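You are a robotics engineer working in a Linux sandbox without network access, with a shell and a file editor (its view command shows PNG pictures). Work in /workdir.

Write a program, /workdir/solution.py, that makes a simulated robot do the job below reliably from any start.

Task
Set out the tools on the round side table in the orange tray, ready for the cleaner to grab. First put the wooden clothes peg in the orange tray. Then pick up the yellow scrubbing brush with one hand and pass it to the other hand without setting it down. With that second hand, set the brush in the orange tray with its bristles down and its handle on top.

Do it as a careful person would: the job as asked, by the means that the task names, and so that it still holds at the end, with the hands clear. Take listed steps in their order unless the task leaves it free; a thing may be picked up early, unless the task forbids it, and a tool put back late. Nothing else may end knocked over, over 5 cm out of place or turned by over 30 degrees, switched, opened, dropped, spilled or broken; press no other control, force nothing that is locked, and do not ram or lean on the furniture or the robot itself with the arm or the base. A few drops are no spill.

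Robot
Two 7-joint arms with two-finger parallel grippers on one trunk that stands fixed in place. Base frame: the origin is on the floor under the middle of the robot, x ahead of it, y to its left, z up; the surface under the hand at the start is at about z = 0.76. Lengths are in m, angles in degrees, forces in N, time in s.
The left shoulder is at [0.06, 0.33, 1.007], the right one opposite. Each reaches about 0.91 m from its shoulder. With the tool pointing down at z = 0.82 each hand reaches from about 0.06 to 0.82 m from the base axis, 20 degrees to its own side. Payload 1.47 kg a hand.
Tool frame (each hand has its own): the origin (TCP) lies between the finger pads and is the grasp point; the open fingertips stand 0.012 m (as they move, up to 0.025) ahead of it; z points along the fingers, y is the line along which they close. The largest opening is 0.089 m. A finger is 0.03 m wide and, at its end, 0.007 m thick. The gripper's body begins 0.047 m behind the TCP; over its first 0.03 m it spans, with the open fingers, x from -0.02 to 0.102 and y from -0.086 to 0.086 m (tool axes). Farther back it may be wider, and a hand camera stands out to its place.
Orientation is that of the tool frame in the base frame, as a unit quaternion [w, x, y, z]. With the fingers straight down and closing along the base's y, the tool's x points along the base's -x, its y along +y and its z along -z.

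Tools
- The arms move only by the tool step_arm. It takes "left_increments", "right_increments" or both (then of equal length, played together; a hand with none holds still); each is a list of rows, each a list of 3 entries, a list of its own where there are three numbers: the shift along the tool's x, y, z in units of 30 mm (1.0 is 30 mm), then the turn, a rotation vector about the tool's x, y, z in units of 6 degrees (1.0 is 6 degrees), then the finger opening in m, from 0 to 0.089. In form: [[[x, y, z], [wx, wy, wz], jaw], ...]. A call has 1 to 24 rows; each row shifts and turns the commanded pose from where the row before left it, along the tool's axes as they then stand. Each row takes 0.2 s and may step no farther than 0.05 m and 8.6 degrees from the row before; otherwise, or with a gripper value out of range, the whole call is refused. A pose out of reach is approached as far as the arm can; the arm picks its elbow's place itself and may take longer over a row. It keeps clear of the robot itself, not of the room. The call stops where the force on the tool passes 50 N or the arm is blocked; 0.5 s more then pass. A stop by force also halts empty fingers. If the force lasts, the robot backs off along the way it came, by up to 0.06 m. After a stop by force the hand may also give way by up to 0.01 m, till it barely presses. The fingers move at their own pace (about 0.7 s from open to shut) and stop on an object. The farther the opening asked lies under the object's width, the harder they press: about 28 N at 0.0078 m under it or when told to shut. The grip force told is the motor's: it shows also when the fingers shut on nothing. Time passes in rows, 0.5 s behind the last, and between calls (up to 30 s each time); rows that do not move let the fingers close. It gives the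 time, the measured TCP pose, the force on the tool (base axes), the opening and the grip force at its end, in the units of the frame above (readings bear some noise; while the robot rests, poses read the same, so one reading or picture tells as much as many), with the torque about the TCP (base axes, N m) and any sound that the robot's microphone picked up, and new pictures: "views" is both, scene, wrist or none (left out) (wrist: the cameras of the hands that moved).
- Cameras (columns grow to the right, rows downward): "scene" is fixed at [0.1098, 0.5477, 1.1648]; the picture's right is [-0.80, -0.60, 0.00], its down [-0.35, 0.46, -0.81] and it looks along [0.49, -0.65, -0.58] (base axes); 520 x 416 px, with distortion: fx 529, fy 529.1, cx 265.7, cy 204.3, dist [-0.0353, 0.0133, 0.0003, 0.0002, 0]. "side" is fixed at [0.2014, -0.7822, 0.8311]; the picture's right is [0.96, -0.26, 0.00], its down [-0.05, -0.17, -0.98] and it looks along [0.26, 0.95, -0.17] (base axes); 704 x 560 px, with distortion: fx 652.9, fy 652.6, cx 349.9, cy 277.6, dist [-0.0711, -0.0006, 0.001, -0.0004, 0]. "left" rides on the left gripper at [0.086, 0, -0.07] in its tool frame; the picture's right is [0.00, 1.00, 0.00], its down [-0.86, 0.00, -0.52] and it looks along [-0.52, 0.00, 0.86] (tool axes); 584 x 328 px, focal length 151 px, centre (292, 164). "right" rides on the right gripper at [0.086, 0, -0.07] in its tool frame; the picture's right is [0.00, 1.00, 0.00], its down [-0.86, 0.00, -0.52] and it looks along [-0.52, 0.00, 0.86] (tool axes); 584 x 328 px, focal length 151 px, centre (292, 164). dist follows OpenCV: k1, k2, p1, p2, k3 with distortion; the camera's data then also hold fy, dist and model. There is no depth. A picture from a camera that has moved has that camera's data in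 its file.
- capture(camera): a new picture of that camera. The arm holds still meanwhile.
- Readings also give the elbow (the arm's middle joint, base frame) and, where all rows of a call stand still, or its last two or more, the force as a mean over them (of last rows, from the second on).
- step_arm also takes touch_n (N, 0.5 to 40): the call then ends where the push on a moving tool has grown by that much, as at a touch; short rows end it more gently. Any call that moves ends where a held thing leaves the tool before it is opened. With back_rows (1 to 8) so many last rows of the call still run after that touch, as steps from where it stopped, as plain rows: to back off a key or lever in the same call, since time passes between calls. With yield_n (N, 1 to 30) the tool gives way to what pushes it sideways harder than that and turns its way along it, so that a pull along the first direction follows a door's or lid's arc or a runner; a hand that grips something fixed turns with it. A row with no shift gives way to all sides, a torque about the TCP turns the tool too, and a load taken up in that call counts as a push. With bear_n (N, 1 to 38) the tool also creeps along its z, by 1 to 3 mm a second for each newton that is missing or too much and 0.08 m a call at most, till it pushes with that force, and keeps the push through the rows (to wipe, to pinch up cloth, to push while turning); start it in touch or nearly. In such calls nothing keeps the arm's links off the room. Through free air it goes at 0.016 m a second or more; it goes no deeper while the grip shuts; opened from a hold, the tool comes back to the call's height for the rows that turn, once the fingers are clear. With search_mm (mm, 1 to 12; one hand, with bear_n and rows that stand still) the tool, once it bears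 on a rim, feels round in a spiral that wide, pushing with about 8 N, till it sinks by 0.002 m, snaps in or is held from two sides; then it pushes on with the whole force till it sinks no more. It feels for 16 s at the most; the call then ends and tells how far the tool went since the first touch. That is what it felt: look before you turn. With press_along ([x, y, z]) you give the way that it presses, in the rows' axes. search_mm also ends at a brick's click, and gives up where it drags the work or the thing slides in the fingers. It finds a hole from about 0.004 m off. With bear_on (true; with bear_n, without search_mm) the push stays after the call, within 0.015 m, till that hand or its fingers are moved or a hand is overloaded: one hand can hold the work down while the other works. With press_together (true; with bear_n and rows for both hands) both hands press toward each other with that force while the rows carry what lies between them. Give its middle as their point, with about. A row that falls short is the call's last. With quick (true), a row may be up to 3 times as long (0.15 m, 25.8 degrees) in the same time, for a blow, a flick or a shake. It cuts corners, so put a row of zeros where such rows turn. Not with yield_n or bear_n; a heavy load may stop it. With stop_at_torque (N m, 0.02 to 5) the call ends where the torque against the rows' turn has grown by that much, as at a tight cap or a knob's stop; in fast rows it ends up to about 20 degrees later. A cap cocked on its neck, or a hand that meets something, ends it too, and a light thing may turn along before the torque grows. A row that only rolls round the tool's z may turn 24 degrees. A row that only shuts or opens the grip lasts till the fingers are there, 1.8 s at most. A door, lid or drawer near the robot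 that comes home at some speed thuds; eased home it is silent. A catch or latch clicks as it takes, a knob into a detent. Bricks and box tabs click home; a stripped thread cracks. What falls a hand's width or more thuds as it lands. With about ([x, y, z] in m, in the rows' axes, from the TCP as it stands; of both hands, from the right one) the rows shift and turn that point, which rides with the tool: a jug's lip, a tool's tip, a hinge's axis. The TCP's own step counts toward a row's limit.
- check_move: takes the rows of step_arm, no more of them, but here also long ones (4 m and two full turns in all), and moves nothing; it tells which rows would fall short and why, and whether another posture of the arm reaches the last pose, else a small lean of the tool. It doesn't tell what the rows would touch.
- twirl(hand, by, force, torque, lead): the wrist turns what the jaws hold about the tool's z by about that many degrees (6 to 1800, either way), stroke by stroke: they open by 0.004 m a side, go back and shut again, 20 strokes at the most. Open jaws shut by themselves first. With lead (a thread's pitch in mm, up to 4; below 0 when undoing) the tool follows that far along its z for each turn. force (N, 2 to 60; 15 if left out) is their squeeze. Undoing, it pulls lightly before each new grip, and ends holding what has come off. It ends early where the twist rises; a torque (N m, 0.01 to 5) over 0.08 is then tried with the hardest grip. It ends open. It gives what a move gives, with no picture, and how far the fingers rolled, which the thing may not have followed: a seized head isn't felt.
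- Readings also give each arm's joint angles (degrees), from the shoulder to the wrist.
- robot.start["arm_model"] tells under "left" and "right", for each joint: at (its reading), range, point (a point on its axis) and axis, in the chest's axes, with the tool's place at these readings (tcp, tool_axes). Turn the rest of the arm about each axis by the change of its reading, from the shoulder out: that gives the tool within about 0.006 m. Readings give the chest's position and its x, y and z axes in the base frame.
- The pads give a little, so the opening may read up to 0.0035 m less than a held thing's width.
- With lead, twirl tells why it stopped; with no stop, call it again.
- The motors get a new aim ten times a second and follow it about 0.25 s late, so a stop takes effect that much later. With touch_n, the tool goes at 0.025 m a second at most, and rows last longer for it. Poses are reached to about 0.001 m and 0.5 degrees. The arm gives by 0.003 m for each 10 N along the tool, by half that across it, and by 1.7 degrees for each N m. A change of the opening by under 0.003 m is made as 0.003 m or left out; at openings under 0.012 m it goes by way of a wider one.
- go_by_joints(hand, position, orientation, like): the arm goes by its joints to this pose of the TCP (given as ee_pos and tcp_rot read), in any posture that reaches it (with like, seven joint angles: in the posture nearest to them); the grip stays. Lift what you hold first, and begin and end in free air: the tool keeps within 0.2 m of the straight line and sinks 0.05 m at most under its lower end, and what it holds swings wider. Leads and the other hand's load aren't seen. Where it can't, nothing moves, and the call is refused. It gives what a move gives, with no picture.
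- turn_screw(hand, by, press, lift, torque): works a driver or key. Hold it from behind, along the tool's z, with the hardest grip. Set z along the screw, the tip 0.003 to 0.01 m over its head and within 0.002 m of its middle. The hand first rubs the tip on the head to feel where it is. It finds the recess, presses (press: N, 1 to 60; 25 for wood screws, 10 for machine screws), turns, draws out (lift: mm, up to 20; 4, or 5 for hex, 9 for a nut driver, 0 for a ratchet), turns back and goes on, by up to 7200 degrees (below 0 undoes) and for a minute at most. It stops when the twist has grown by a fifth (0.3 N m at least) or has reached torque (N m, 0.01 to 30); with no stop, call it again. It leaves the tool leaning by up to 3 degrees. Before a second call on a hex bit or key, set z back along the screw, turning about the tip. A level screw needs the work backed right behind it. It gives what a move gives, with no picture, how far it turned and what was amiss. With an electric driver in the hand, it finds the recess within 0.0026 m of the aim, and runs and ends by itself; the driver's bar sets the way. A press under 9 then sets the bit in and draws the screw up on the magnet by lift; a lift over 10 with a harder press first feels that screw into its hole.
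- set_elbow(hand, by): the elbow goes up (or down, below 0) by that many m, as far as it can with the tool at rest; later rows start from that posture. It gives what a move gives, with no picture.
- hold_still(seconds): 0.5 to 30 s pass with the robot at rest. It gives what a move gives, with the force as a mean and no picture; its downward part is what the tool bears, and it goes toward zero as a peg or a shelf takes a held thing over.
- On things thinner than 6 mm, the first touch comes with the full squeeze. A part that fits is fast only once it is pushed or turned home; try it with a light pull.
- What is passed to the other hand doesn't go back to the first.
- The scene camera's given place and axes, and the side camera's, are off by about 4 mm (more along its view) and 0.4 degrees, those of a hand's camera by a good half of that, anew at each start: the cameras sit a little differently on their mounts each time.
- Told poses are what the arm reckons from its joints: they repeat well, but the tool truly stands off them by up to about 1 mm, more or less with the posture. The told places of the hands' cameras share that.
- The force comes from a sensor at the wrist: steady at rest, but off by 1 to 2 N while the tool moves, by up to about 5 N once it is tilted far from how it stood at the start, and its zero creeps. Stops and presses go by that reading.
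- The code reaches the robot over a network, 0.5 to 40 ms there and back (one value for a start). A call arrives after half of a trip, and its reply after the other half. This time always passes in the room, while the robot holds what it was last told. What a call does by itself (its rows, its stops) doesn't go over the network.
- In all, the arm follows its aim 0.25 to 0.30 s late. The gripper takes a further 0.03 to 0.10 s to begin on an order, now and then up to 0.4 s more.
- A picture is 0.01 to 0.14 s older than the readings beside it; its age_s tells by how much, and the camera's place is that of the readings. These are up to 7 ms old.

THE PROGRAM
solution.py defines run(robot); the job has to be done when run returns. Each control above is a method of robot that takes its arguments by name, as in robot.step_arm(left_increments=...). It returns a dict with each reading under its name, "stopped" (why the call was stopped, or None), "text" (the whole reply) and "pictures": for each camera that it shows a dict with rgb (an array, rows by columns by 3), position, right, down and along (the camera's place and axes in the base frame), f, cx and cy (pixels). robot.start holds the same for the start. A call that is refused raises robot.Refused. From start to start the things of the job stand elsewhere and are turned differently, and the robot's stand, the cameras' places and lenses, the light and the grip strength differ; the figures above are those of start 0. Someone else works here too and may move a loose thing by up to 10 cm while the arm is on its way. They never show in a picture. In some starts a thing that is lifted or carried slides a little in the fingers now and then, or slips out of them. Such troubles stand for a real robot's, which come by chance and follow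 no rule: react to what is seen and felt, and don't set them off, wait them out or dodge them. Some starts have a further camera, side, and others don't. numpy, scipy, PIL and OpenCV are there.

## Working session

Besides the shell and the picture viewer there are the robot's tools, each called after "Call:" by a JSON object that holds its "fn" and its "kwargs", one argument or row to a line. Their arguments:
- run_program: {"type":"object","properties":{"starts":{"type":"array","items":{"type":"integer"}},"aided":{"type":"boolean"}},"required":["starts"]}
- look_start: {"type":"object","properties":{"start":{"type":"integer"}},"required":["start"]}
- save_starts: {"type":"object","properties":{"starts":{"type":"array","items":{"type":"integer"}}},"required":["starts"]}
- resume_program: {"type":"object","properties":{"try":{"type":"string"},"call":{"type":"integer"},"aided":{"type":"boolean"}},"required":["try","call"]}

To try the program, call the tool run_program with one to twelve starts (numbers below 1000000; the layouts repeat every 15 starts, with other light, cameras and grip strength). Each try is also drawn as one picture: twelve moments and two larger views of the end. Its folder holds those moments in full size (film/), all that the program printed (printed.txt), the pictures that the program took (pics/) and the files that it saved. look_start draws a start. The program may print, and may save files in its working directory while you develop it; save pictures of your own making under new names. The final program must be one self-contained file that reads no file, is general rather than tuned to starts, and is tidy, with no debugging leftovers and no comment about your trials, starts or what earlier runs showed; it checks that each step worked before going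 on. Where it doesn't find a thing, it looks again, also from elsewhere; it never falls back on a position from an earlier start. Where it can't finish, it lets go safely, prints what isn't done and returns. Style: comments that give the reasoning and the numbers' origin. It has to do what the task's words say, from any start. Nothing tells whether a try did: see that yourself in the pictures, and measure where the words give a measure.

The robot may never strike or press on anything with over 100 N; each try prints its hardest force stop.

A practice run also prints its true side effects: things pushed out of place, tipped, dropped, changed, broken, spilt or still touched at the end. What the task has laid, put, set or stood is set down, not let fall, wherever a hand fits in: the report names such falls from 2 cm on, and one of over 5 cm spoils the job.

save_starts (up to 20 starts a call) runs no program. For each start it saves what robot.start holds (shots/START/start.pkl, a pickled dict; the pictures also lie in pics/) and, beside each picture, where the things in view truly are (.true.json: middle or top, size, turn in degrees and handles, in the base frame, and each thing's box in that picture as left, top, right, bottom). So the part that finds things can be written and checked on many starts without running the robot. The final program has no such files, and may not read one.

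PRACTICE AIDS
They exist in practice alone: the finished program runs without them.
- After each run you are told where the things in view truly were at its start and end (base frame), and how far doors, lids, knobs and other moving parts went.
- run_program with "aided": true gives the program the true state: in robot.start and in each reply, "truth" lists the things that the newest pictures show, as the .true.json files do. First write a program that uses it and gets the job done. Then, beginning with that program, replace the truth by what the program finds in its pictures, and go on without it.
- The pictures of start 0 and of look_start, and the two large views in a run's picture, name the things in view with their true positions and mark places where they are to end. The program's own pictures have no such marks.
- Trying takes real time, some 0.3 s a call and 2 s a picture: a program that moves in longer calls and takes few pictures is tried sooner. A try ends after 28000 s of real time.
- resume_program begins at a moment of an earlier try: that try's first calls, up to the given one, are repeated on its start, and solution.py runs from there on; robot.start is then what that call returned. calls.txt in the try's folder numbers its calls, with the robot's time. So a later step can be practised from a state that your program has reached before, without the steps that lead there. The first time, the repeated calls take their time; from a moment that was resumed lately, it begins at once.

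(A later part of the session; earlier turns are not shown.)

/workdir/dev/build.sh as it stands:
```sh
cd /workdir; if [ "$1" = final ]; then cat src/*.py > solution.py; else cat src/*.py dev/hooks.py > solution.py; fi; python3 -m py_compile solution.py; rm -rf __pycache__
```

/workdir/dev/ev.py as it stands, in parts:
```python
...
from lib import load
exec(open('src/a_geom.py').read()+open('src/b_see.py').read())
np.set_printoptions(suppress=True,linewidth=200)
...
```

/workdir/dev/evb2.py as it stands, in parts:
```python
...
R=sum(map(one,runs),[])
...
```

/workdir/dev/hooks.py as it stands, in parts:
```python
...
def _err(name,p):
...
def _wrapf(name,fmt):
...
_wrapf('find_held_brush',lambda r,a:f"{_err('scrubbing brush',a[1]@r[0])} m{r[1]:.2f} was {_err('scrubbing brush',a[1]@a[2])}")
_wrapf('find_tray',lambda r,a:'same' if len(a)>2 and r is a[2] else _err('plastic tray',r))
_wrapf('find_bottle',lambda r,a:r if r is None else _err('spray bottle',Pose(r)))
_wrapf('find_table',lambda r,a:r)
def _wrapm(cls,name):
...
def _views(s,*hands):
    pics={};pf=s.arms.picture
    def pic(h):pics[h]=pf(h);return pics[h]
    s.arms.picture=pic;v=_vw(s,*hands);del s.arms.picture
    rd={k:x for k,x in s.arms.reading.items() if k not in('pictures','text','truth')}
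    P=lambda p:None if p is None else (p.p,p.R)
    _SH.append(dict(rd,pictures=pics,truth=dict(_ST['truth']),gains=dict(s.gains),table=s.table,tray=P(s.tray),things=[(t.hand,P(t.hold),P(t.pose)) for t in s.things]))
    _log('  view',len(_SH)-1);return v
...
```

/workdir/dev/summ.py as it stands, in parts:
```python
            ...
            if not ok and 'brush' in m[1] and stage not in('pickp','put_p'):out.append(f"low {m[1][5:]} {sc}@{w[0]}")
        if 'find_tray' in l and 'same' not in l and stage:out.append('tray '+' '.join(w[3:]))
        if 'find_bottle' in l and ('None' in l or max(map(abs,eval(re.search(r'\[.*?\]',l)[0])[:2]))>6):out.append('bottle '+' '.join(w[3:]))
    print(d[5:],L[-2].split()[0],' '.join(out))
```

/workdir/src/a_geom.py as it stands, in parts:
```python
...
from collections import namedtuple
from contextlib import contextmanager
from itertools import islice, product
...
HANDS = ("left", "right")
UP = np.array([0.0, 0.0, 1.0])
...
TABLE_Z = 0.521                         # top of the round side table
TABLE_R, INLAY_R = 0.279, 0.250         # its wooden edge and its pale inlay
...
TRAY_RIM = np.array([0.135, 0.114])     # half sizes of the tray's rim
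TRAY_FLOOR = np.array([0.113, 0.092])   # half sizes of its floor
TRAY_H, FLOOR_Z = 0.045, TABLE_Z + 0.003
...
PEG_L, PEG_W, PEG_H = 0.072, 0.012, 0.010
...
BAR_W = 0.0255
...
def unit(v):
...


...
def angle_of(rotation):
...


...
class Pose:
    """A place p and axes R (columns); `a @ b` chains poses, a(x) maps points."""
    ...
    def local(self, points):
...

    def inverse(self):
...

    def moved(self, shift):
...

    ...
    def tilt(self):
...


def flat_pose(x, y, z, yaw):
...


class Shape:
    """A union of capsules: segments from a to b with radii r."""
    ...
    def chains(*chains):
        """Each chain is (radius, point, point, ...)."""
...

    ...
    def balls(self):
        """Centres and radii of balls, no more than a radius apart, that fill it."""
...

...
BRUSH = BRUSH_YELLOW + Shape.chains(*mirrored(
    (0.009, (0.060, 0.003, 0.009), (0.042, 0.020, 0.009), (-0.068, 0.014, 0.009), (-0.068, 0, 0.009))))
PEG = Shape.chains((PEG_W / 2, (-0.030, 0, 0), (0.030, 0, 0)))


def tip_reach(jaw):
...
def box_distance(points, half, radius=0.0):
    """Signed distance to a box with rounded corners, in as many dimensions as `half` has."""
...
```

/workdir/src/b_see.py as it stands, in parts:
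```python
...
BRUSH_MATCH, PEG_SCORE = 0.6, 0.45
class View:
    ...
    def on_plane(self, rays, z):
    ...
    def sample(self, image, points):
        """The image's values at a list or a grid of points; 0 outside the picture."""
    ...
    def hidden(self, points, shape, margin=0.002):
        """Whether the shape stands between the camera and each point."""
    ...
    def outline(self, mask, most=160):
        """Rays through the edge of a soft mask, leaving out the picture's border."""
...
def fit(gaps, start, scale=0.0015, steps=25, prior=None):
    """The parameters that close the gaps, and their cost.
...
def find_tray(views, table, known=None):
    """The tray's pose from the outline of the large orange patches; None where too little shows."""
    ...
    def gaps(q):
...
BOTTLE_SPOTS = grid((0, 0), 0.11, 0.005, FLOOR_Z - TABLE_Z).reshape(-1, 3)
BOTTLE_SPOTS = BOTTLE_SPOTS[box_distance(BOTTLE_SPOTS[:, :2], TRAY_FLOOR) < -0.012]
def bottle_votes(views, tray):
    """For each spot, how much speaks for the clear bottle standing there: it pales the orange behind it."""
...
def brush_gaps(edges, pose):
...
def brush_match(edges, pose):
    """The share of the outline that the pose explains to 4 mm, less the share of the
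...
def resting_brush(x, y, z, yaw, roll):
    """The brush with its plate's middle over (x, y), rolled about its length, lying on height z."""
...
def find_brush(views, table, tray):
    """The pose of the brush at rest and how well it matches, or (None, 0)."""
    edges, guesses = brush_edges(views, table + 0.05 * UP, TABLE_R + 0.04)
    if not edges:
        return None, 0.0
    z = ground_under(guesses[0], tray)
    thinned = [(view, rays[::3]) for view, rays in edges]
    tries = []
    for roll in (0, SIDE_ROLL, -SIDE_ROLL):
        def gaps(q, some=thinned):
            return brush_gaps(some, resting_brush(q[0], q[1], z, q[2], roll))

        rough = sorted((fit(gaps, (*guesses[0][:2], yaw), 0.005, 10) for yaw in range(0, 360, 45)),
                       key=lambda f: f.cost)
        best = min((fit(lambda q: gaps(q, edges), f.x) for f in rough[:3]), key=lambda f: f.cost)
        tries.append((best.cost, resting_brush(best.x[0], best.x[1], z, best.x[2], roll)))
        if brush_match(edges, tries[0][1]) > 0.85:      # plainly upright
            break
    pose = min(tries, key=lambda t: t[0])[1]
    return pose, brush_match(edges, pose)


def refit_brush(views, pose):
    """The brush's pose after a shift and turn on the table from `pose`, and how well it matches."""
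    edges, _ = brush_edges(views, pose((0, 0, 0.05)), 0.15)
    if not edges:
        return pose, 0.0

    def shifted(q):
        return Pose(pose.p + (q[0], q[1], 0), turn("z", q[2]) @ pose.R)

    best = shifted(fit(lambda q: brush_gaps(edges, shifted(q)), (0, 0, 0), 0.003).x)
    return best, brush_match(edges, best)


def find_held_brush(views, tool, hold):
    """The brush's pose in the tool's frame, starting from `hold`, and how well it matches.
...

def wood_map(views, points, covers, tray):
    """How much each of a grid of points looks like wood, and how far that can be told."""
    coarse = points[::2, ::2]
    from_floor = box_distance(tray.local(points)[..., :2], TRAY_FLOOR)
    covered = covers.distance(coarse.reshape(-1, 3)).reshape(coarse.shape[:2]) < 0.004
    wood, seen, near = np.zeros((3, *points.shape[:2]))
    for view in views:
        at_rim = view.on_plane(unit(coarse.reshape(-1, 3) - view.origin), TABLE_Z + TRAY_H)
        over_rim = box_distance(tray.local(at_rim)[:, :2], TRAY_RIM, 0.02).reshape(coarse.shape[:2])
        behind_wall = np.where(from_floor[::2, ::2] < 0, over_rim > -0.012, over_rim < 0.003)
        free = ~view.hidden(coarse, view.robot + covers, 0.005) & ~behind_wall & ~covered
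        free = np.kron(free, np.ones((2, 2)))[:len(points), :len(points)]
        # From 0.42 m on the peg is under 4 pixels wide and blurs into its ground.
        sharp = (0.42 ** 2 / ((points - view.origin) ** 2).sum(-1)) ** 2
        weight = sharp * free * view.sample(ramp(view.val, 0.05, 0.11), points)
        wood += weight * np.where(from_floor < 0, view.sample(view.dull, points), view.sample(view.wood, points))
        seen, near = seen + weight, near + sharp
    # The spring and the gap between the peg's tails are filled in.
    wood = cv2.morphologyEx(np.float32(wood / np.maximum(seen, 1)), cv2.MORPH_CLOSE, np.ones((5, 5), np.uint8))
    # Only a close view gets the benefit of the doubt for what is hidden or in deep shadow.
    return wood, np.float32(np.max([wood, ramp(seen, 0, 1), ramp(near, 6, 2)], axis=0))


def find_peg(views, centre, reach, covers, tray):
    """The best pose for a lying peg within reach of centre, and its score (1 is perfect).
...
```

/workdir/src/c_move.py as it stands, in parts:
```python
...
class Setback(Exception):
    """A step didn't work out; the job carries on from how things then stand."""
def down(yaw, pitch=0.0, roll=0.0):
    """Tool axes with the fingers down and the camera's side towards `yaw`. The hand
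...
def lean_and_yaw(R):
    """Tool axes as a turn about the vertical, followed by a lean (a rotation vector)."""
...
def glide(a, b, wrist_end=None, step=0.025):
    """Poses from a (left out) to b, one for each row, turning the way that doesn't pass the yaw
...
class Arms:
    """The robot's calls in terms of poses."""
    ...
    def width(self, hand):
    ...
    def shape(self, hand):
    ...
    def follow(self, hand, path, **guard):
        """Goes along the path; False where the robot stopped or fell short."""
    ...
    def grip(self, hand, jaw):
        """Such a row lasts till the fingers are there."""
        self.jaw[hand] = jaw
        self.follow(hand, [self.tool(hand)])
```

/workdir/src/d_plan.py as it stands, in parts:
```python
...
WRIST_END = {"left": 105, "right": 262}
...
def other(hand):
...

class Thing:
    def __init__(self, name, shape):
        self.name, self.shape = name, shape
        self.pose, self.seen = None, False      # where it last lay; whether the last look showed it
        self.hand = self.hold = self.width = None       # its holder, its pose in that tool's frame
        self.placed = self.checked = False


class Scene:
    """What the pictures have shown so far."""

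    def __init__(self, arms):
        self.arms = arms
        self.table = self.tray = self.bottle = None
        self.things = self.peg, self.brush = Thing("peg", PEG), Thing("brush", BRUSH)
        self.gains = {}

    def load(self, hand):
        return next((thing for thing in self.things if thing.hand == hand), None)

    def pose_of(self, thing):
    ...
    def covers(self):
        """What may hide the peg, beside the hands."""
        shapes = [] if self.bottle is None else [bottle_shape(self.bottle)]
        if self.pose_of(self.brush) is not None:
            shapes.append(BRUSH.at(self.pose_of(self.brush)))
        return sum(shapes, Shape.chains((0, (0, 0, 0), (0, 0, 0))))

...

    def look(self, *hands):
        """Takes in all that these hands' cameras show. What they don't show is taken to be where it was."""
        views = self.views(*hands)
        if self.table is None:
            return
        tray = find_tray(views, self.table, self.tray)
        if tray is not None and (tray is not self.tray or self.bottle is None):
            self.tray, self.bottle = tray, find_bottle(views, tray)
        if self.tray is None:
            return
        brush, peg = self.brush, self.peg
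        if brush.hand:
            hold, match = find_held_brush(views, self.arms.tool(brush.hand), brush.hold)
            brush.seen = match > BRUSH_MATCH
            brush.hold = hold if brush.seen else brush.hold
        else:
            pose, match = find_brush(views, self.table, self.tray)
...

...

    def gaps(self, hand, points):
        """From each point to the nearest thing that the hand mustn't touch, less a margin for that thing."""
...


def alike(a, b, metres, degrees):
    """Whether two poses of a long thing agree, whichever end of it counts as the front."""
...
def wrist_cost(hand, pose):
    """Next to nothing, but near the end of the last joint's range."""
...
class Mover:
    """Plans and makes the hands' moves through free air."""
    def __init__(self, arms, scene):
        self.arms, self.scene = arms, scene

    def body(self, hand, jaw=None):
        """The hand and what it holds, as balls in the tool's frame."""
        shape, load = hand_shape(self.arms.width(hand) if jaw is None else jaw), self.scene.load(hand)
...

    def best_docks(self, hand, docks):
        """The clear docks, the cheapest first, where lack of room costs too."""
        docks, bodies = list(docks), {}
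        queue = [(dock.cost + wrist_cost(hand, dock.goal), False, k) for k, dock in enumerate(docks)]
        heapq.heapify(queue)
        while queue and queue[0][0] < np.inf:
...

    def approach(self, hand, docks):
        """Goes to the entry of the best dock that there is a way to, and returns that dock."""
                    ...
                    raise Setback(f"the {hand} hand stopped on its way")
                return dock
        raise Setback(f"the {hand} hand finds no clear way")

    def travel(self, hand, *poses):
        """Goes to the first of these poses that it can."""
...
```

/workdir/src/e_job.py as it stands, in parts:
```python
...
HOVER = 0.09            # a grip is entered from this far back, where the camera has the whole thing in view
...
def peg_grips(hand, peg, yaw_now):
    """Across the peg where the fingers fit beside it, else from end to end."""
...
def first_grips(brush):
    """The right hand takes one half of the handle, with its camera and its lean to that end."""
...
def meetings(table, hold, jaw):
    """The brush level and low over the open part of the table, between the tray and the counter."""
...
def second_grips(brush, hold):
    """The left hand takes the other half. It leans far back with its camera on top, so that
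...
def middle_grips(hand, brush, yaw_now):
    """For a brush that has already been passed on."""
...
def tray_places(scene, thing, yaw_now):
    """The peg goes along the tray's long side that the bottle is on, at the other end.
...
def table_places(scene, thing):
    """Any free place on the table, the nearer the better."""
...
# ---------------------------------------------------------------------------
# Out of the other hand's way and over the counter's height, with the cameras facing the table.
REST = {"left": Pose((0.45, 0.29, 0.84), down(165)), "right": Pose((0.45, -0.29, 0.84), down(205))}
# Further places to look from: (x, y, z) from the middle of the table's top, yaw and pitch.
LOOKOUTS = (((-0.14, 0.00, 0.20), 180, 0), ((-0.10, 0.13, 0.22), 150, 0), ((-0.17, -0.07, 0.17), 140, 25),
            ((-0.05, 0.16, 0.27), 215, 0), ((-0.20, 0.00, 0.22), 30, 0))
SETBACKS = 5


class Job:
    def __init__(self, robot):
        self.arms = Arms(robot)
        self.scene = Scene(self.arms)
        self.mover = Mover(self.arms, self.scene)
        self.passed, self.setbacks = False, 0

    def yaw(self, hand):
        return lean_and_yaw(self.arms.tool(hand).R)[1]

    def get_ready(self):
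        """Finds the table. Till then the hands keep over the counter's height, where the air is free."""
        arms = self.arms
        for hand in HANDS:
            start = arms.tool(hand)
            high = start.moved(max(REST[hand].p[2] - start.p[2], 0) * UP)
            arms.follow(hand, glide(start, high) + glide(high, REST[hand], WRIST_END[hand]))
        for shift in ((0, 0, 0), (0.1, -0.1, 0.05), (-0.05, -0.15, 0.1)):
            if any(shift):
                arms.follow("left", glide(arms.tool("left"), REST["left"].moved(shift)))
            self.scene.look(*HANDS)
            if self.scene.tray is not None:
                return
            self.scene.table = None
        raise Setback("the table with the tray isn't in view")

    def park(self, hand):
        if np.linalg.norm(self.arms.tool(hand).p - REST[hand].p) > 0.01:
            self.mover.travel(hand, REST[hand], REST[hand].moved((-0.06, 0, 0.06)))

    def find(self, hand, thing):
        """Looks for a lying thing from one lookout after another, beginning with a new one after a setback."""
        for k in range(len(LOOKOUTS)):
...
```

```bash
cd /workdir && export OMP_NUM_THREADS=1 && python3 - <<'E'
def sub(s,a,b,n=1):
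    assert a in s,a
    return s.replace(a,b,n)
s=open('src/b_see.py').read()
s=sub(s,'''    best = shifted(fit(lambda q: brush_gaps(edges, shifted(q)), (0, 0, 0), 0.003).x)
''','''    best = shifted(fit(lambda q: brush_gaps(edges, shifted(q)), (0, 0, 0), 0.003,
                       prior=lambda q: q / (0.008, 0.008, 8)).x)
''')
s=sub(s,'''        best = min((fit(lambda q: gaps(q, edges), f.x) for f in rough[:3]), key=lambda f: f.cost)
        tries.append((best.cost, resting_brush(best.x[0], best.x[1], z, best.x[2], roll)))
        if brush_match(edges, tries[0][1]) > 0.85:      # plainly upright
            break
    pose = min(tries, key=lambda t: t[0])[1]
    return pose, brush_match(edges, pose)
''','''        # Its two ends are much alike, so the best guess is also tried the other way round.
        for start in [f.x for f in rough[:3]] + [rough[0].x + (0, 0, 180)]:
            fine = fit(lambda q: gaps(q, edges), start)
            pose = resting_brush(*fine.x[:2], z, fine.x[2], roll)
            tries.append((pose, brush_match(edges, pose), fine.cost))
        pose, match, _ = max(tries, key=lambda t: t[1] - t[2] / 30)
        if match > 0.85:        # plainly found
            break
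    return pose, match
''')
open('src/b_see.py','w').write(s)

s=open('src/d_plan.py').read()
a=s.index('class Thing');b=s.index('    def load(self')
s=s[:a]+'''class Thing:
    def __init__(self, name, shape, least):
        self.name, self.shape, self.least = name, shape, least      # the least mark that counts as seen
        self.pose, self.seen = None, False      # where it last lay; whether the last look showed it
        self.hand = self.hold = self.width = None       # its holder, its pose in that tool's frame
        self.placed = False


class Scene:
    """What the pictures have shown so far."""

    def __init__(self, arms):
        self.arms = arms
        self.table = self.tray = self.bottle = None
        self.things = self.peg, self.brush = Thing("peg", PEG, PEG_SCORE), Thing("brush", BRUSH, BRUSH_MATCH)
        self.gains, self.votes = {}, 0

'''+s[b:]
a=s.index('    def look(self');b=s.index('    def gaps(self')
s=s[:a]+'''    def nearby(self, views, thing):
        """The best pose close to where the thing lay, and its mark."""
        if thing is self.brush:
            return refit_brush(views, thing.pose)
        return find_peg(views, thing.pose.p, 0.025, self.covers(), self.tray)

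    def anywhere(self, views, thing):
        if thing is self.brush:
            return find_brush(views, self.table, self.tray)
        return find_peg(views, self.table, TABLE_R, self.covers(), self.tray)

    def place_shows(self, views, thing):
        """Whether three quarters of where the thing lay are in a picture, lit and not hidden."""
        points = thing.pose(thing.shape.balls()[0])
        covers = self.covers() if thing is self.peg else NOTHING
        shown = [~view.hidden(points, view.robot + covers, 0.005) & ~behind_wall(view, points, self.tray)
                 & (view.sample(view.val, points) > 0.1) for view in views]
        return np.any(shown, axis=0).mean() > 0.75

    def look(self, *hands):
        """Takes in all that these hands' cameras show. What they don't show is taken to be where it was."""
        views = self.views(*hands)
        tray = None if self.table is None else find_tray(views, self.table, self.tray)
        if tray is not None:
            # Views from several sides add up to the bottle's place; old ones fade.
            self.tray, self.votes = tray, 0.8 * self.votes + bottle_votes(views, tray)
            self.bottle = tray(BOTTLE_SPOTS[self.votes.argmax()]) if self.votes.max() > 10 else None
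        if self.tray is None:
            return
        for thing in (self.brush, self.peg):        # the brush first, since it may hide the peg
            if thing.hand is None:
                pose, mark = (None, 0) if thing.pose is None else self.nearby(views, thing)
                if thing.pose is None or mark < thing.least + 0.2 and self.place_shows(views, thing):
                    other_pose, other_mark = self.anywhere(views, thing)
                    if other_mark > mark + 0.2:
                        pose, mark = other_pose, other_mark
                thing.seen = mark > thing.least
                thing.pose = pose if thing.seen else thing.pose
            elif thing is self.brush:
                hold, mark = find_held_brush(views, self.arms.tool(thing.hand), thing.hold)
                thing.hold = hold if mark > thing.least else thing.hold

    def has_moved(self, hand, thing):
        """Whether a close look shows the thing off by more than the open fingers allow, or its place empty."""
        views = self.views(hand)
        pose, mark = self.nearby(views, thing)
        if mark > thing.least:
            return not alike(pose, thing.pose, 0.008, 10)
        return self.place_shows(views, thing)

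'''+s[b:]
s=sub(s,"sum(shapes, Shape.chains((0, (0, 0, 0), (0, 0, 0))))","sum(shapes, NOTHING)")
s=sub(s,'''        self.arms, self.scene = arms, scene

    def body''','''        self.arms, self.scene = arms, scene
        self.failed = []        # tool poses at which something went wrong

    def body''')
s=sub(s,'''        queue = [(dock.cost + wrist_cost(hand, dock.goal), False, k) for k, dock in enumerate(docks)]
''','''        queue = [(dock.cost + wrist_cost(hand, dock.goal) + 1.5 * self.failures(dock.goal), False, k)
                 for k, dock in enumerate(docks)]
''')
s=sub(s,'''    def best_docks''','''    def failures(self, goal):
        return sum(np.linalg.norm(goal.p - old.p) < 0.02 and angle_of(goal.R.T @ old.R) < 25 for old in self.failed)

    def best_docks''')
s=sub(s,'''                return dock
        raise''','''                return dock
            self.failed.append(dock.goal)
        raise''') if False else s
open('src/d_plan.py','w').write(s)

s=open('src/a_geom.py').read()
s=sub(s,'''(-0.030, 0, 0), (0.030, 0, 0)))
''','''(-0.030, 0, 0), (0.030, 0, 0)))
NOTHING = Shape.chains((0, (0, 0, 0), (0, 0, 0)))
''')
open('src/a_geom.py','w').write(s)

s=open('src/b_see.py').read()
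s=sub(s,'''        at_rim = view.on_plane(unit(coarse.reshape(-1, 3) - view.origin), TABLE_Z + TRAY_H)
        over_rim = box_distance(tray.local(at_rim)[:, :2], TRAY_RIM, 0.02).reshape(coarse.shape[:2])
        behind_wall = np.where(from_floor[::2, ::2] < 0, over_rim > -0.012, over_rim < 0.003)
        free = ~view.hidden(coarse, view.robot + covers, 0.005) & ~behind_wall & ~covered
''','''        free = ~view.hidden(coarse, view.robot + covers, 0.005) & ~behind_wall(view, coarse, tray) & ~covered
''')
s=sub(s,'''def wood_map''','''def behind_wall(view, points, tray):
    """Whether the tray's wall, with its 0.012 wide lip, hides each point."""
    at_rim = view.on_plane(unit(points.reshape(-1, 3) - view.origin), TABLE_Z + TRAY_H).reshape(points.shape)
    over_rim = box_distance(tray.local(at_rim)[..., :2], TRAY_RIM, 0.02)
    inside = box_distance(tray.local(points)[..., :2], TRAY_FLOOR) < 0
    return np.where(inside, over_rim > -0.012, over_rim < 0.003) & (points[..., 2] < TABLE_Z + TRAY_H)


def wood_map''')
open('src/b_see.py','w').write(s)

s=open('src/c_move.py').read()
s+='''

    def is_flipped(self, hand):
        """With its second or sixth joint bent the other way, an arm doesn't reach all of the table."""
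        joints = self.reading[hand + "_joint angles"]
        return joints[1] < 0 or joints[5] < 0

    def change_posture(self, hand, pose, joints):
        *xyz, w = Rotation.from_matrix(pose.R).as_quat().tolist()
        self.reading = self.robot.go_by_joints(hand=hand, position=pose.p.tolist(), orientation=[w, *xyz], like=joints)
'''
s=s.replace("[self.tool(hand)])\n\n\n    def is_flipped","[self.tool(hand)])\n\n    def is_flipped")
open('src/c_move.py','w').write(s)

s=open('src/e_job.py').read()
a=s.index('# Out of the other hand')
s=s[:a]+'''# Out of the other hand's way and over the counter's height, with the cameras facing the table.
REST = {"left": Pose((0.45, 0.29, 0.84), down(165)), "right": Pose((0.45, -0.29, 0.84), down(205))}
REST_JOINTS = [-85, 40, 95, 138, -50, 58, -155]     # about how either arm stands there, its elbow up and out
# Further places to look from: (x, y, z) from the middle of the table's top, yaw and pitch.
LOOKOUTS = (((-0.14, 0.00, 0.20), 180, 0), ((-0.10, 0.13, 0.22), 150, 0), ((-0.17, -0.07, 0.17), 140, 25),
            ((-0.05, 0.16, 0.27), 215, 0), ((-0.20, 0.00, 0.22), 30, 0))
SETBACKS = 8


class Job:
    def __init__(self, robot):
        self.arms = Arms(robot)
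        self.scene = Scene(self.arms)
        self.mover = Mover(self.arms, self.scene)
        self.troubles = (Setback, robot.Refused)
        self.passed, self.setbacks = False, 0

    def yaw(self, hand):
        return lean_and_yaw(self.arms.tool(hand).R)[1]

    def unflip(self, hand):
        """From the rest pose. The hand may swing 0.2 wide, so it first goes up and away from the wall."""
        arms = self.arms
        if arms.is_flipped(hand):
            high = Pose(REST[hand].p * (1, 0.75, 1) + (-0.02, 0, 0.12), REST[hand].R)
            if arms.follow(hand, glide(arms.tool(hand), high)):
                with suppress(self.troubles):       # refused, it goes on in the posture it has
                    arms.change_posture(hand, high, REST_JOINTS)
            arms.follow(hand, glide(arms.tool(hand), REST[hand], WRIST_END[hand]))

    def get_ready(self):
        """Finds the table. Till then the hands keep over the counter's height, where the air is free."""
        arms = self.arms
        for hand in HANDS:
            start = arms.tool(hand)
            high = start.moved(max(REST[hand].p[2] - start.p[2], 0) * UP)
            arms.follow(hand, glide(start, high) + glide(high, REST[hand], WRIST_END[hand]))
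        for hand in HANDS:
            self.unflip(hand)
        for shift in ((0, 0, 0), (0.1, -0.1, 0.05), (-0.05, -0.15, 0.1)):
            if any(shift):
                arms.follow("left", glide(arms.tool("left"), REST["left"].moved(shift)))
            self.scene.look(*HANDS)
            if self.scene.tray is not None:
                return
            self.scene.table = None
        raise Setback("the table with the tray isn't in view")

    def park(self, hand):
        if np.linalg.norm(self.arms.tool(hand).p - REST[hand].p) > 0.01:
            self.mover.travel(hand, REST[hand], REST[hand].moved((-0.06, 0, 0.06)))

    def find(self, hand, thing):
        """Looks for a lying thing from one lookout after another, beginning with a new one after setbacks."""
        self.park(other(hand))
        for k in range(len(LOOKOUTS)):
            offset, yaw, pitch = LOOKOUTS[(self.setbacks // 3 + k) % len(LOOKOUTS)]
            pose = Pose(self.scene.table + offset, down(yaw, pitch))
            with suppress(Setback):
                self.mover.travel(hand, pose, pose.moved(0.08 * UP))
                self.scene.look(*HANDS)
                if thing.seen:
                    return
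        thing.pose = None
        raise Setback(f"the {thing.name} isn't in view")

    def check_loads(self):
        """A thing that has slipped out lets the fingers shut."""
        for thing in self.scene.things:
            if thing.hand and self.arms.width(thing.hand) < 0.5 * min(thing.width, 0.02):
                thing.hand, thing.pose, thing.seen = None, None, False
                raise Setback(f"the {thing.name} slipped out")

    @contextmanager
    def inside(self, hand, dock):
        """After a setback between a dock's entry and its goal, the hand goes back the way it came."""
        try:
            yield
        except Setback:
            self.mover.failed.append(dock.goal)
            if not self.scene.load(hand) and self.arms.jaw[hand] < dock.jaw:
                self.arms.grip(hand, dock.jaw)
            self.arms.follow(hand, glide(self.arms.tool(hand), dock.entry))
            raise

    def feel_in(self, hand, goal):
        """Goes the last of the way slowly. The force reading wanders by 2 N; at twice that it stops."""
        self.arms.follow(hand, glide(self.arms.tool(hand), goal, step=0.005), touch_n=4)
        if np.linalg.norm(self.arms.tool(hand).p - goal.p) > 0.004:
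            raise Setback(f"the {hand} hand met something on its way in")

    def close_on(self, hand, thing, width):
        self.arms.grip(hand, 0.0)
        if abs(self.arms.width(hand) - width) > 0.006:
            raise Setback(f"the {hand} hand missed the {thing.name}")

    def grips(self, hand, thing):
        if thing is self.scene.peg:
            return peg_grips(hand, thing.pose, self.yaw(hand))
        return middle_grips(hand, thing.pose, self.yaw(hand)) if self.passed else first_grips(thing.pose)

    def pick(self, hand, thing):
        arms, scene = self.arms, self.scene
        self.find(hand, thing)
        from_afar = thing.pose
        dock = self.mover.approach(hand, self.grips(hand, thing))
        scene.look(hand)
        if not thing.seen or not alike(thing.pose, from_afar, 0.015, 15):
            self.mover.failed.append(dock.goal)
            raise Setback(f"the {thing.name} isn't seen where it was")
        dock = self.mover.approach(hand, self.grips(hand, thing))       # the same, set right by the closer look
        arms.grip(hand, dock.jaw)
        with self.inside(hand, dock):
            # It is looked at once more before the fingers pass its sides, and before they close.
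            for pose in (dock.goal.moved(-0.04 * dock.goal.R[:, 2]), dock.goal):
                self.feel_in(hand, pose)
                if scene.has_moved(hand, thing):
                    raise Setback(f"the {thing.name} has moved")
            self.close_on(hand, thing, BAR_W if thing is scene.brush else PEG_L if dock.jaw > PEG_L else PEG_W)
        thing.hand, thing.hold, thing.width = hand, arms.tool(hand).inverse() @ thing.pose, arms.width(hand)
        arms.follow(hand, glide(arms.tool(hand), arms.tool(hand).moved(0.012 * UP)))

    def pass_brush(self):
        arms, scene, brush = self.arms, self.scene, self.scene.brush
        self.park("left")
        scene.look(*HANDS)
        self.mover.approach("right", meetings(scene.table, brush.hold, brush.width))
        self.check_loads()
        arms.grip("left", 0.06)
        # It may have slid on the way, so the left hand aims anew from each look.
        for _ in range(2):
            scene.look(*HANDS)
            dock = self.mover.approach("left", second_grips(scene.pose_of(brush), brush.hold))
            self.check_loads()
        with self.inside("left", dock):
            self.feel_in("left", dock.goal)
            self.check_loads()
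            self.close_on("left", brush, BAR_W)
        brush.hold = arms.tool("left").inverse() @ scene.pose_of(brush)
        brush.hand, brush.width, self.passed = "left", arms.width("left"), True
        arms.grip("right", 0.06)
        tool = arms.tool("right")
        self.mover.travel("right", tool.moved(-HOVER * tool.R[:, 2]), tool.moved(HOVER * UP))

    def set_down(self, thing, places):
        """Lowers the thing till the ground bears it, and lets go."""
        arms, hand = self.arms, thing.hand
        self.park(other(hand))
        for _ in range(2):
            self.check_loads()
            self.scene.look(*HANDS)
            dock = self.mover.approach(hand, places())
        with self.inside(hand, dock):
            # Short rows keep the push small. A thing that hangs askew touches early, and
            # is pushed a little harder to lay it flat.
            for newtons in (3, 8):
                self.check_loads()
                arms.follow(hand, glide(arms.tool(hand), dock.goal.moved(-0.02 * UP), step=0.003), touch_n=newtons)
                if arms.tool(hand).p[2] < dock.goal.p[2] + 0.005:
                    break
            self.check_loads()
            if arms.tool(hand).p[2] > dock.goal.p[2] + 0.018:
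                raise Setback(f"the {thing.name} met something over the ground")
        thing.pose, thing.hand = self.scene.pose_of(thing), None
        thing.pose = flat_pose(*thing.pose.p[:2], (dock.goal @ thing.hold).p[2], thing.pose.yaw())
        arms.grip(hand, dock.jaw)
        arms.follow(hand, glide(arms.tool(hand), dock.entry))

    def lies_in_tray(self, thing):
        ends = self.scene.tray.local(thing.pose([(-0.03, 0, 0), (0.03, 0, 0)]))
        return thing.pose.tilt() < 15 and (box_distance(ends[:, :2], TRAY_FLOOR) < 0.003).all()

    def put_in_tray(self, thing):
        hand = thing.hand
        self.set_down(thing, lambda: tray_places(self.scene, thing, self.yaw(hand)))
        self.find(hand, thing)
        thing.placed = self.lies_in_tray(thing)
        if not thing.placed:
            raise Setback(f"the {thing.name} didn't come to lie in the tray")

    def step(self):
        """Does what comes next; False when all is done."""
        scene = self.scene
        if scene.tray is None:
            self.get_ready()
        self.check_loads()
        thing = next((thing for thing in scene.things if not thing.placed), None)
        if thing is None:
            return False
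        if thing.hand is None:
            self.pick("left" if thing is scene.peg or self.passed else "right", thing)
        elif thing.hand == "right":
            self.pass_brush()
        else:
            self.put_in_tray(thing)
        return True

    def finish(self):
        """Sets down what a hand still holds, and takes the hands away."""
        for thing in self.scene.things:
            for _ in range(3):
                if thing.hand:
                    with suppress(self.troubles):
                        self.set_down(thing, lambda: table_places(self.scene, thing))
        for hand in HANDS:
            if self.scene.table is not None:
                with suppress(self.troubles):
                    self.park(hand)

    def run(self):
        while self.setbacks < SETBACKS:
            try:
                if not self.step():
                    break
            except self.troubles as trouble:
                self.setbacks += 1
                print(f"Setback: {trouble}.")
        self.finish()
        undone = [f"the {thing.name} isn't in the tray" for thing in self.scene.things if not thing.placed]
        if not self.passed:
            undone.append("the brush wasn't passed to the other hand")
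        print(f"Not done: {'; '.join(undone)}." if undone else "Done.")


def run(robot):
    Job(robot).run()
'''
open('src/e_job.py','w').write(s)
s=open('src/a_geom.py').read().replace("import contextmanager","import contextmanager, suppress");open('src/a_geom.py','w').write(s)
s=open('dev/hooks.py').read()
s=s.replace("'same' if len(a)>2 and r is a[2] else _err('plastic tray',r))","_err('plastic tray',r))").replace("_wrapf('find_bottle',lambda r,a:r if r is None else _err('spray bottle',Pose(r)))\n","")
s=s.replace("things=[(t.hand","bottle=s.bottle,things=[(t.hand")
open('dev/hooks.py','w').write(s)
s=open('dev/summ.py').read()
s=s.replace("""        if 'find_tray' in l and 'same' not in l and stage:out.append('tray '+' '.join(w[3:]))
""","""        if 'find_tray' in l and 'err' in l and max(map(abs,eval(re.search(r'\\[.*?\\]',l)[0])[:2]))>7:out.append('tray '+' '.join(w[3:]))
""")
open('dev/summ.py','w').write(s)
E
python3 dev/evb2.py rest | cut -c1-900; sh dev/build.sh
```

```text
find 188 seen 174 p50/p90/max [2 2 0 1 0] [7 4 0 2 0] [ 46  39  17 180 112] match [0.55 0.84 0.94]
   start3:4:l [7, -5, -17, -174, 112] 0.83; start3:11:r [-15, 2, 0, 1, 0] 0.66; start0:3:l [17, 5, 0, 0, 0] 0.74; start0:4:l [-7, -24, -17, 22, 112] 0.87; start0:11:r [11, -6, 0, -169, 0] 0.48; start1:3:l [-39, -39, 0, 178, 0] 0.61; start10:2:l [37, -5, 0, 11, 0] 0.52; start10:3:l [56, -8, 0, 145, 0] 0.54; start10:4:l [94, -11, 0, -33, 0] 0.35; start10:10:r [17, 1, 0, 1, 0] 0.73; start10:11:r [21, 1, 0, 1, 0] 0.77; start11:3:l [3, -10, 0, -173, 0] 0.84; start11:8:l [30, 2, -17, -156, 112] 0.51; start11:14:r [17, 1, 0, 1, 0] 0.67; start11:22:lr [-20, -1, 0, 180, 0] 0.59; start11:26:lr [-23, 5, 0, 179, 0] 0.81; start11:27:lr [-25, -1, 0, -177, 0] 0.81; start11:31:lr [-24, -1, 0, -176, 0] 0.74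; start11:32:lr [-19, -1, 0, 179, 0] 0.58; start11:33:lr [-16, 0, 0, 2, 0] 0.58; start14:3:l [1, -3, 0, -180, 0] 0.64; start14:10:r [-56, 2, 0, -158, 0] 0.33
refit 192 seen 187 p50/p90/max [1 1 0 1 0] [4 3 0 2 0] [7 6 0 3 0] match [0.76 0.91 0.96]
   start1:4:l [0, 0, 0, 0, 0] 0.00; start11:4:l [0, 0, 0, 0, 0] 0.00; start14:11:r [-6, 1, 0, -1, 0] 0.52; start6:4:l [0, 0, 0, 0, 0] 0.00; start9:4:l [0, 0, 0, 0, 0] 0.00
```

Call:
{"fn": "run_program", "kwargs": {
  "starts": [1,2,12,13,33,93],
  "aided": true
}}

```text
start 1: the program ran to its end; ended at 128 s after 110 calls; force stops 0; side effects: none; picture: runs/012_start1/film.png
truly, at the start (base frame, m): clothes peg middle [0.424, 0.013, 0.526], turned 140.0 degrees; orange tray top [0.658, 0.176, 0.524], turned -57.0 degrees; scrubbing brush middle [0.546, -0.105, 0.563], turned -87.0 degrees; plastic tray middle [0.658, 0.176, 0.543], turned -57.0 degrees; clear spray bottle trigger middle [0.755, 0.117, 0.675], turned to -0.0 degrees (shut 0.0, open 20.0); spray head middle [0.763, 0.133, 0.621], turned 62.0 degrees; round side table middle [0.671, 0.045, 0.261], turned -45.0 degrees; spray bottle middle [0.767, 0.14, 0.596], turned 62.0 degrees
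truly, at the end (base frame, m): clothes peg middle [0.674, 0.238, 0.529], turned 152.0 degrees; orange tray top [0.658, 0.176, 0.524], turned -57.0 degrees; scrubbing brush middle [0.637, 0.166, 0.566], turned 124.0 degrees; plastic tray middle [0.658, 0.176, 0.543], turned -57.0 degrees; spray head middle [0.763, 0.133, 0.621], turned 62.0 degrees; clear spray bottle trigger middle [0.755, 0.117, 0.675], turned to -0.0 degrees (shut 0.0, open 20.0); spray bottle middle [0.767, 0.14, 0.596], turned 62.0 degrees
truly, parts that move: clear spray bottle trigger turns from 0 (shut) to 20 (open) degrees: -0 at the start, -0 to -0 on the way, -0 at the end; floor bin lid turns from 0 (shut) to 98 (open) degrees: -0 at the start, -0 to -0 on the way, -0 at the end
Setback: the right hand met something on its way in.
Done.

start 2: the program ran to its end; ended at 106 s after 91 calls; force stops 0; side effects: none; picture: runs/012_start2/film.png
truly, at the start (base frame, m): clothes peg middle [0.559, -0.085, 0.526], turned -39.0 degrees; orange tray top [0.626, 0.137, 0.524], turned -57.0 degrees; scrubbing brush middle [0.51, -0.114, 0.563], turned -45.0 degrees; plastic tray middle [0.626, 0.137, 0.543], turned -57.0 degrees; spray head middle [0.731, 0.094, 0.621], turned 62.0 degrees; clear spray bottle trigger middle [0.723, 0.078, 0.675], turned to -0.0 degrees (shut 0.0, open 20.0); spray bottle middle [0.735, 0.101, 0.596], turned 62.0 degrees; round side table middle [0.639, 0.006, 0.261], turned -45.0 degrees
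truly, at the end (base frame, m): clothes peg middle [0.639, 0.203, 0.529], turned -73.0 degrees; orange tray top [0.626, 0.137, 0.524], turned -57.0 degrees; scrubbing brush middle [0.606, 0.126, 0.566], turned 122.0 degrees; spray head middle [0.731, 0.094, 0.621], turned 62.0 degrees; plastic tray middle [0.626, 0.137, 0.543], turned -57.0 degrees; clear spray bottle trigger middle [0.723, 0.078, 0.675], turned to -0.0 degrees (shut 0.0, open 20.0); spray bottle middle [0.735, 0.101, 0.596], turned 62.0 degrees
truly, parts that move: clear spray bottle trigger turns from 0 (shut) to 20 (open) degrees: -0 at the start, -0 to -0 on the way, -0 at the end; floor bin lid turns from 0 (shut) to 98 (open) degrees: -0 at the start, -0 to -0 on the way, -0 at the end
Done.

start 12: the program ran to its end; ended at 118 s after 94 calls; force stops 0; side effects: none; picture: runs/012_start12/film.png
truly, at the start (base frame, m): clothes peg middle [0.382, 0.019, 0.526], turned 103.0 degrees; orange tray top [0.588, 0.176, 0.524], turned -57.0 degrees; scrubbing brush middle [0.479, -0.107, 0.563], turned 65.0 degrees; plastic tray middle [0.588, 0.176, 0.543], turned -57.0 degrees; clear spray bottle trigger middle [0.685, 0.116, 0.675], turned to -0.0 degrees (shut 0.0, open 20.0); spray head middle [0.693, 0.132, 0.621], turned 62.0 degrees; round side table middle [0.601, 0.044, 0.261], turned -45.0 degrees; spray bottle middle [0.697, 0.139, 0.596], turned 62.0 degrees
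truly, at the end (base frame, m): clothes peg middle [0.599, 0.236, 0.529], turned 94.0 degrees; orange tray top [0.588, 0.176, 0.524], turned -57.0 degrees; scrubbing brush middle [0.56, 0.168, 0.566], turned -58.0 degrees; spray head middle [0.693, 0.132, 0.621], turned 62.0 degrees; clear spray bottle trigger middle [0.685, 0.116, 0.675], turned to -0.0 degrees (shut 0.0, open 20.0); plastic tray middle [0.588, 0.176, 0.543], turned -57.0 degrees; spray bottle middle [0.697, 0.139, 0.596], turned 62.0 degrees
truly, parts that move: clear spray bottle trigger turns from 0 (shut) to 20 (open) degrees: -0 at the start, -0 to -0 on the way, -0 at the end; floor bin lid turns from 0 (shut) to 98 (open) degrees: -0 at the start, -0 to -0 on the way, -0 at the end
Done.

start 13: the program ran to its end; ended at 103 s after 90 calls; force stops 0; side effects: none; picture: runs/012_start13/film.png
truly, at the start (base frame, m): clothes peg middle [0.515, -0.011, 0.526], turned 144.0 degrees; orange tray top [0.631, 0.133, 0.524], turned -57.0 degrees; scrubbing brush middle [0.515, -0.119, 0.563], turned -45.0 degrees; spray head middle [0.736, 0.089, 0.621], turned 62.0 degrees; plastic tray middle [0.631, 0.133, 0.543], turned -57.0 degrees; round side table middle [0.643, 0.001, 0.261], turned -45.0 degrees; spray bottle middle [0.74, 0.097, 0.596], turned 62.0 degrees
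truly, at the end (base frame, m): clothes peg middle [0.657, 0.198, 0.529], turned 154.0 degrees; orange tray top [0.631, 0.133, 0.524], turned -57.0 degrees; scrubbing brush middle [0.609, 0.122, 0.566], turned 123.0 degrees; spray head middle [0.736, 0.089, 0.621], turned 62.0 degrees; plastic tray middle [0.631, 0.133, 0.543], turned -57.0 degrees; spray bottle middle [0.74, 0.097, 0.596], turned 62.0 degrees
truly, parts that move: floor bin lid turns from 0 (shut) to 98 (open) degrees: -0 at the start, -0 to -0 on the way, -0 at the end; clear spray bottle trigger turns from 0 (shut) to 20 (open) degrees: -0 at the start, -0 to -0 on the way, -0 at the end
Done.

start 33: the program ran to its end; ended at 115 s after 93 calls; force stops 0; side effects: none; picture: runs/012_start33/film.png
truly, at the start (base frame, m): clothes peg middle [0.429, 0.042, 0.526], turned -94.0 degrees; orange tray top [0.589, 0.175, 0.524], turned -57.0 degrees; scrubbing brush middle [0.481, -0.064, 0.563], turned 42.0 degrees; clear spray bottle trigger middle [0.685, 0.115, 0.675], turned to -0.0 degrees (shut 0.0, open 20.0); spray head middle [0.694, 0.131, 0.621], turned 62.0 degrees; round side table middle [0.602, 0.043, 0.261], turned -45.0 degrees; plastic tray middle [0.589, 0.175, 0.543], turned -57.0 degrees; spray bottle middle [0.698, 0.139, 0.596], turned 62.0 degrees
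truly, at the end (base frame, m): clothes peg middle [0.596, 0.24, 0.529], turned -86.0 degrees; orange tray top [0.589, 0.175, 0.524], turned -57.0 degrees; scrubbing brush middle [0.562, 0.164, 0.566], turned 122.0 degrees; spray head middle [0.694, 0.131, 0.621], turned 62.0 degrees; clear spray bottle trigger middle [0.685, 0.115, 0.675], turned to -0.0 degrees (shut 0.0, open 20.0); plastic tray middle [0.589, 0.175, 0.543], turned -57.0 degrees; spray bottle middle [0.698, 0.139, 0.596], turned 62.0 degrees
truly, parts that move: clear spray bottle trigger turns from 0 (shut) to 20 (open) degrees: -0 at the start, -0 to -0 on the way, -0 at the end; floor bin lid turns from 0 (shut) to 98 (open) degrees: -0 at the start, -0 to -0 on the way, -0 at the end
Done.

start 93: the program ran to its end; ended at 111 s after 94 calls; force stops 0; side effects: none; picture: runs/012_start93/film.png
truly, at the start (base frame, m): clothes peg middle [0.429, 0.042, 0.526], turned -94.0 degrees; orange tray top [0.589, 0.175, 0.524], turned -57.0 degrees; scrubbing brush middle [0.481, -0.064, 0.563], turned 42.0 degrees; clear spray bottle trigger middle [0.685, 0.115, 0.675], turned to -0.0 degrees (shut 0.0, open 20.0); spray head middle [0.694, 0.131, 0.621], turned 62.0 degrees; plastic tray middle [0.589, 0.175, 0.543], turned -57.0 degrees; round side table middle [0.602, 0.043, 0.261], turned -45.0 degrees; spray bottle middle [0.698, 0.139, 0.596], turned 62.0 degrees
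truly, at the end (base frame, m): clothes peg middle [0.597, 0.243, 0.529], turned -87.0 degrees; orange tray top [0.589, 0.175, 0.524], turned -57.0 degrees; scrubbing brush middle [0.561, 0.165, 0.566], turned 124.0 degrees; spray head middle [0.694, 0.131, 0.621], turned 62.0 degrees; clear spray bottle trigger middle [0.686, 0.115, 0.675], turned to -0.0 degrees (shut 0.0, open 20.0); plastic tray middle [0.589, 0.175, 0.543], turned -57.0 degrees; spray bottle middle [0.698, 0.139, 0.596], turned 62.0 degrees
truly, parts that move: clear spray bottle trigger turns from 0 (shut) to 20 (open) degrees: -0 at the start, -0 to -0 on the way, -0 at the end; floor bin lid turns from 0 (shut) to 98 (open) degrees: -0 at the start, -0 to -0 on the way, -0 at the end
Done.
```

```bash
cd /workdir && python3 dev/summ.py 012 | cut -c1-600; grep -B12 -A3 SETBACK runs/012_start1/log.txt | cut -c1-230; grep -E "pick|err" runs/012_start33/log.txt | grep -E "pick|brush" | cut -c1-90 | head -20;  grep -E "pick|peg" runs/012_start93/log.txt | cut -c1-90 | head -8
```

```text
012_start1 128.3 chk@29.4 chk@29.4 chk@29.4 low _brush -0.68@62.0 [65.0 the right hand met something on its way in] low _brush -0.71@68.5
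012_start2 105.6 room3@pickp room4@pickp peg:8mm,y1,t0/0,s0.56@58.6 peg:8mm,y1,t0/0,s0.56@58.6
012_start12 118.0 
012_start13 102.5 peg:9mm,y-0,t0/0,s0.53@43.6 peg:15mm,y-4,t0/0,s0.57@85.3
012_start33 114.7 peg:8mm,y-0,t0/0,s0.56@13.8
012_start93 111.0 
  57.3   view 9
  57.3     find_tray r None
  57.3     refit_brush r err[-2, 0, 0] y-1 t0/0 m1.00
  57.3     find_peg r err[-9, -20, 0] y28 t0/0 s0.00
  58.3   #52 r 1 [541, -48, 683] y92 l15 w 88.7 F [0, 0, 0] [17, 51, 21, 94, -38, 52, -33] e 1.16 
  58.3   dock r c0.8 [542, -71, 596] y92 l15 jaw 0.06 room 15 cpu0.1
  59.2   #53 r 1 [541, -48, 683] y92 l15 w 59.9 F [0, 0, 0] [17, 51, 21, 94, -38, 52, -33] e 1.16 
  62.0   #54 r 11 [542, -60, 634] y92 l15 w 59.9 F [0, 0, 0] [17, 56, 18, 93, -41, 47, -32] e 1.13 
  62.0   view 10
  62.0     refit_brush r err[-59, 4, 0] y-8 t0/0 m-0.68
  63.9   #56 r 8 [542, -66, 614] y92 l15 w 59.9 F [0, 0, 0] [17, 58, 18, 93, -42, 45, -31] e 1.12 stopped in row 7 (right hand): the force on the tool changed by as much as was asked; the commanded pose now lies on the row's lin
  65.0   #57 r 3 [541, -48, 683] y92 l15 w 59.9 F [0, 0, 0] [17, 50, 21, 94, -38, 52, -33] e 1.16 
  65.0 SETBACK the right hand met something on its way in
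  65.0 pick right brush
  68.5   #59 r 14 [529, 43, 722] y180 l0 w 59.9 F [0, 0, 0] [5, 55, 42, 93, -45, 50, -115] e 1.14 
  68.5   dock r c0.0 [528, 44, 721] y180 l0 jaw 0.06 room 110 cpu0.1
  13.8     find_brush lr err[-2, -2, 0] y2 t0/0 m0.93
  13.8 pick left peg
  18.1     refit_brush lr err[-1, -2, 0] y2 t0/0 m0.97
  22.3     refit_brush l err[5, -1, 0] y1 t0/0 m0.95
  32.0     refit_brush lr err[1, 1, 0] y2 t0/0 m0.96
  35.8     refit_brush lr err[-1, -2, 0] y1 t0/0 m0.96
  48.1     refit_brush lr err[-2, -3, 0] y2 t0/0 m0.97
  48.1 pick right brush
  55.3     refit_brush lr err[-3, -5, 0] y3 t0/0 m0.97
  58.6     refit_brush r err[-1, -3, 0] y0 t0/0 m0.99
  64.2     refit_brush r err[-1, -2, 0] y1 t0/0 m1.00
  66.4     refit_brush r err[-1, -2, 0] y1 t0/0 m0.79
  69.4     find_held_brush lr err[-3, -2, 1] y0 t0/0 m0.80 was err[-3, -2, 0] y-1 t0/0
  73.6     find_held_brush lr err[-2, -3, 2] y1 t0/0 m0.77 was err[-2, -2, 1] y1 t0/0
  79.0     find_held_brush lr err[2, 0, 0] y-1 t3/0 m0.83 was err[-2, -3, 2] y1 t0/0
  91.7     find_held_brush lr err[-3, -7, 4] y0 t5/0 m0.91 was err[2, -1, 0] y0 t3/0
  96.3     find_held_brush lr err[3, -1, -4] y1 t4/5 m0.78 was err[6, -5, 3] y-0 t0/5
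 111.0     refit_brush lr err[-3, -2, 0] y-4 t0/0 m0.82
  13.0     find_peg lr err[-3, -5, 0] y1 t0/0 s0.64
  13.0 pick left peg
  17.8     find_peg lr err[-4, -2, 0] y1 t0/0 s0.83
  21.8     find_peg l err[2, -5, 0] y-0 t0/0 s0.82
  27.0     find_peg l err[1, -5, 0] y-0 t0/0 s0.85
  29.5     find_peg l err[1, -6, 0] y-0 t0/0 s0.73
  31.7 put_in_tray peg
  47.6     find_peg lr err[-3, -2, 0] y-0 t0/0 s0.83
```

```bash
cd /workdir && python3 - <<'E'
s=open('src/d_plan.py').read()
a='''        return self.place_shows(views, thing)

    def gaps'''
assert a in s
s=s.replace(a,'''        # The brush is never quite hidden, but deep shadow may take part of its outline.
        return mark < thing.least / 2 if thing is self.brush else self.place_shows(views, thing)

    def gaps''')
s=s.replace("if thing.pose is None or mark < thing.least + 0.2 and self.place_shows(views, thing):","if mark < thing.least + 0.2 and (thing.pose is None or self.place_shows(views, thing)):")
open('src/d_plan.py','w').write(s)
E
sh dev/build.sh; grep -E "chk|check|SETB" runs/012_start1/log.txt | cut -c1-260; head -12 runs/012_start1/log.txt | cut -c1-150; head -8 runs/012_start12/log.txt | cut -c1-150
```

```text
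  29.4   check left hand would fall short: row 15, 16, 17 (row 15: joint 7 at its end (1 is at the shoulder); short by 0.021 m and 0.0 degrees; another posture of the arm reaches the last pose)
  29.4   check left hand would fall short: row 15, 16, 17 (row 15: joint 7 at its end (1 is at the shoulder); short by 0.02 m and 0.0 degrees; another posture of the arm reaches the last pose)
  29.4   check left hand would fall short: row 15, 16, 17 (row 15: joint 7 at its end (1 is at the shoulder); short by 0.02 m and 0.0 degrees; another posture of the arm reaches the last pose)
  65.0 SETBACK the right hand met something on its way in
   2.0   #1 l 7 [450, 290, 840] y165 l0 w 88.7 F [0, 0, 0] [-34, 32, 54, 111, 148, -53, 20] e 1.24 
   4.1   #2 r 8 [450, -290, 840] y205 l0 w 88.7 F [0, 0, 0] [-90, 22, 96, 142, -32, 46, -175] e 1.28 
   5.9   #3 l 6 [429, 217, 960] y165 l0 w 88.7 F [0, 0, 0] [-31, 23, 62, 102, 158, -68, 23] e 1.27 
  11.0   #4 l 0 [430, 218, 960] y165 l0 w 88.7 F [0, 0, 0] [-89, 39, 118, 132, -36, 72, -148] e 1.25 
  12.7   #5 l 6 [449, 290, 840] y165 l0 w 88.7 F [0, 0, 0] [-86, 38, 94, 140, -49, 56, -153] e 1.24 
  12.7     find_table lr [0.668 0.044 0.521]
  12.7   view 0
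  12.7     find_tray lr err[-3, 3, -22] y-1 t0/0
  12.7     find_brush lr err[0, -5, 0] y-0 t0/0 m0.85
  12.7     find_peg lr err[-1, 1, 0] y-0 t0/0 s0.72
  12.7 pick left peg
  17.3   #9 l 12 [529, 43, 721] y180 l0 w 88.7 F [0, 0, 0] [-15, 55, 53, 105, -57, 51, -114] e 1.15 
   2.2   #1 l 8 [450, 289, 840] y165 l0 w 88.7 F [0, 0, 0] [85, -12, -79, 142, -19, 42, -175] e 1.29 
   5.8   #2 r 8 [450, -290, 840] y205 l0 w 88.7 F [0, 0, 0] [-82, 65, 97, 137, -67, 76, -151] e 1.14 
   7.5   #3 l 6 [429, 218, 960] y165 l0 w 88.7 F [0, 0, 0] [74, -26, -51, 133, -22, 65, -160] e 1.28 
  11.8   #4 l 0 [430, 217, 960] y165 l0 w 88.7 F [0, 0, 0] [-89, 39, 118, 132, -36, 72, -148] e 1.25 
  13.5   #5 l 6 [449, 290, 840] y165 l0 w 88.7 F [0, 0, 0] [-86, 38, 94, 140, -48, 56, -153] e 1.24 
  13.5     find_table lr [0.6   0.044 0.521]
  13.5   view 0
  13.5     find_tray lr err[-4, 3, -22] y0 t0/0
```

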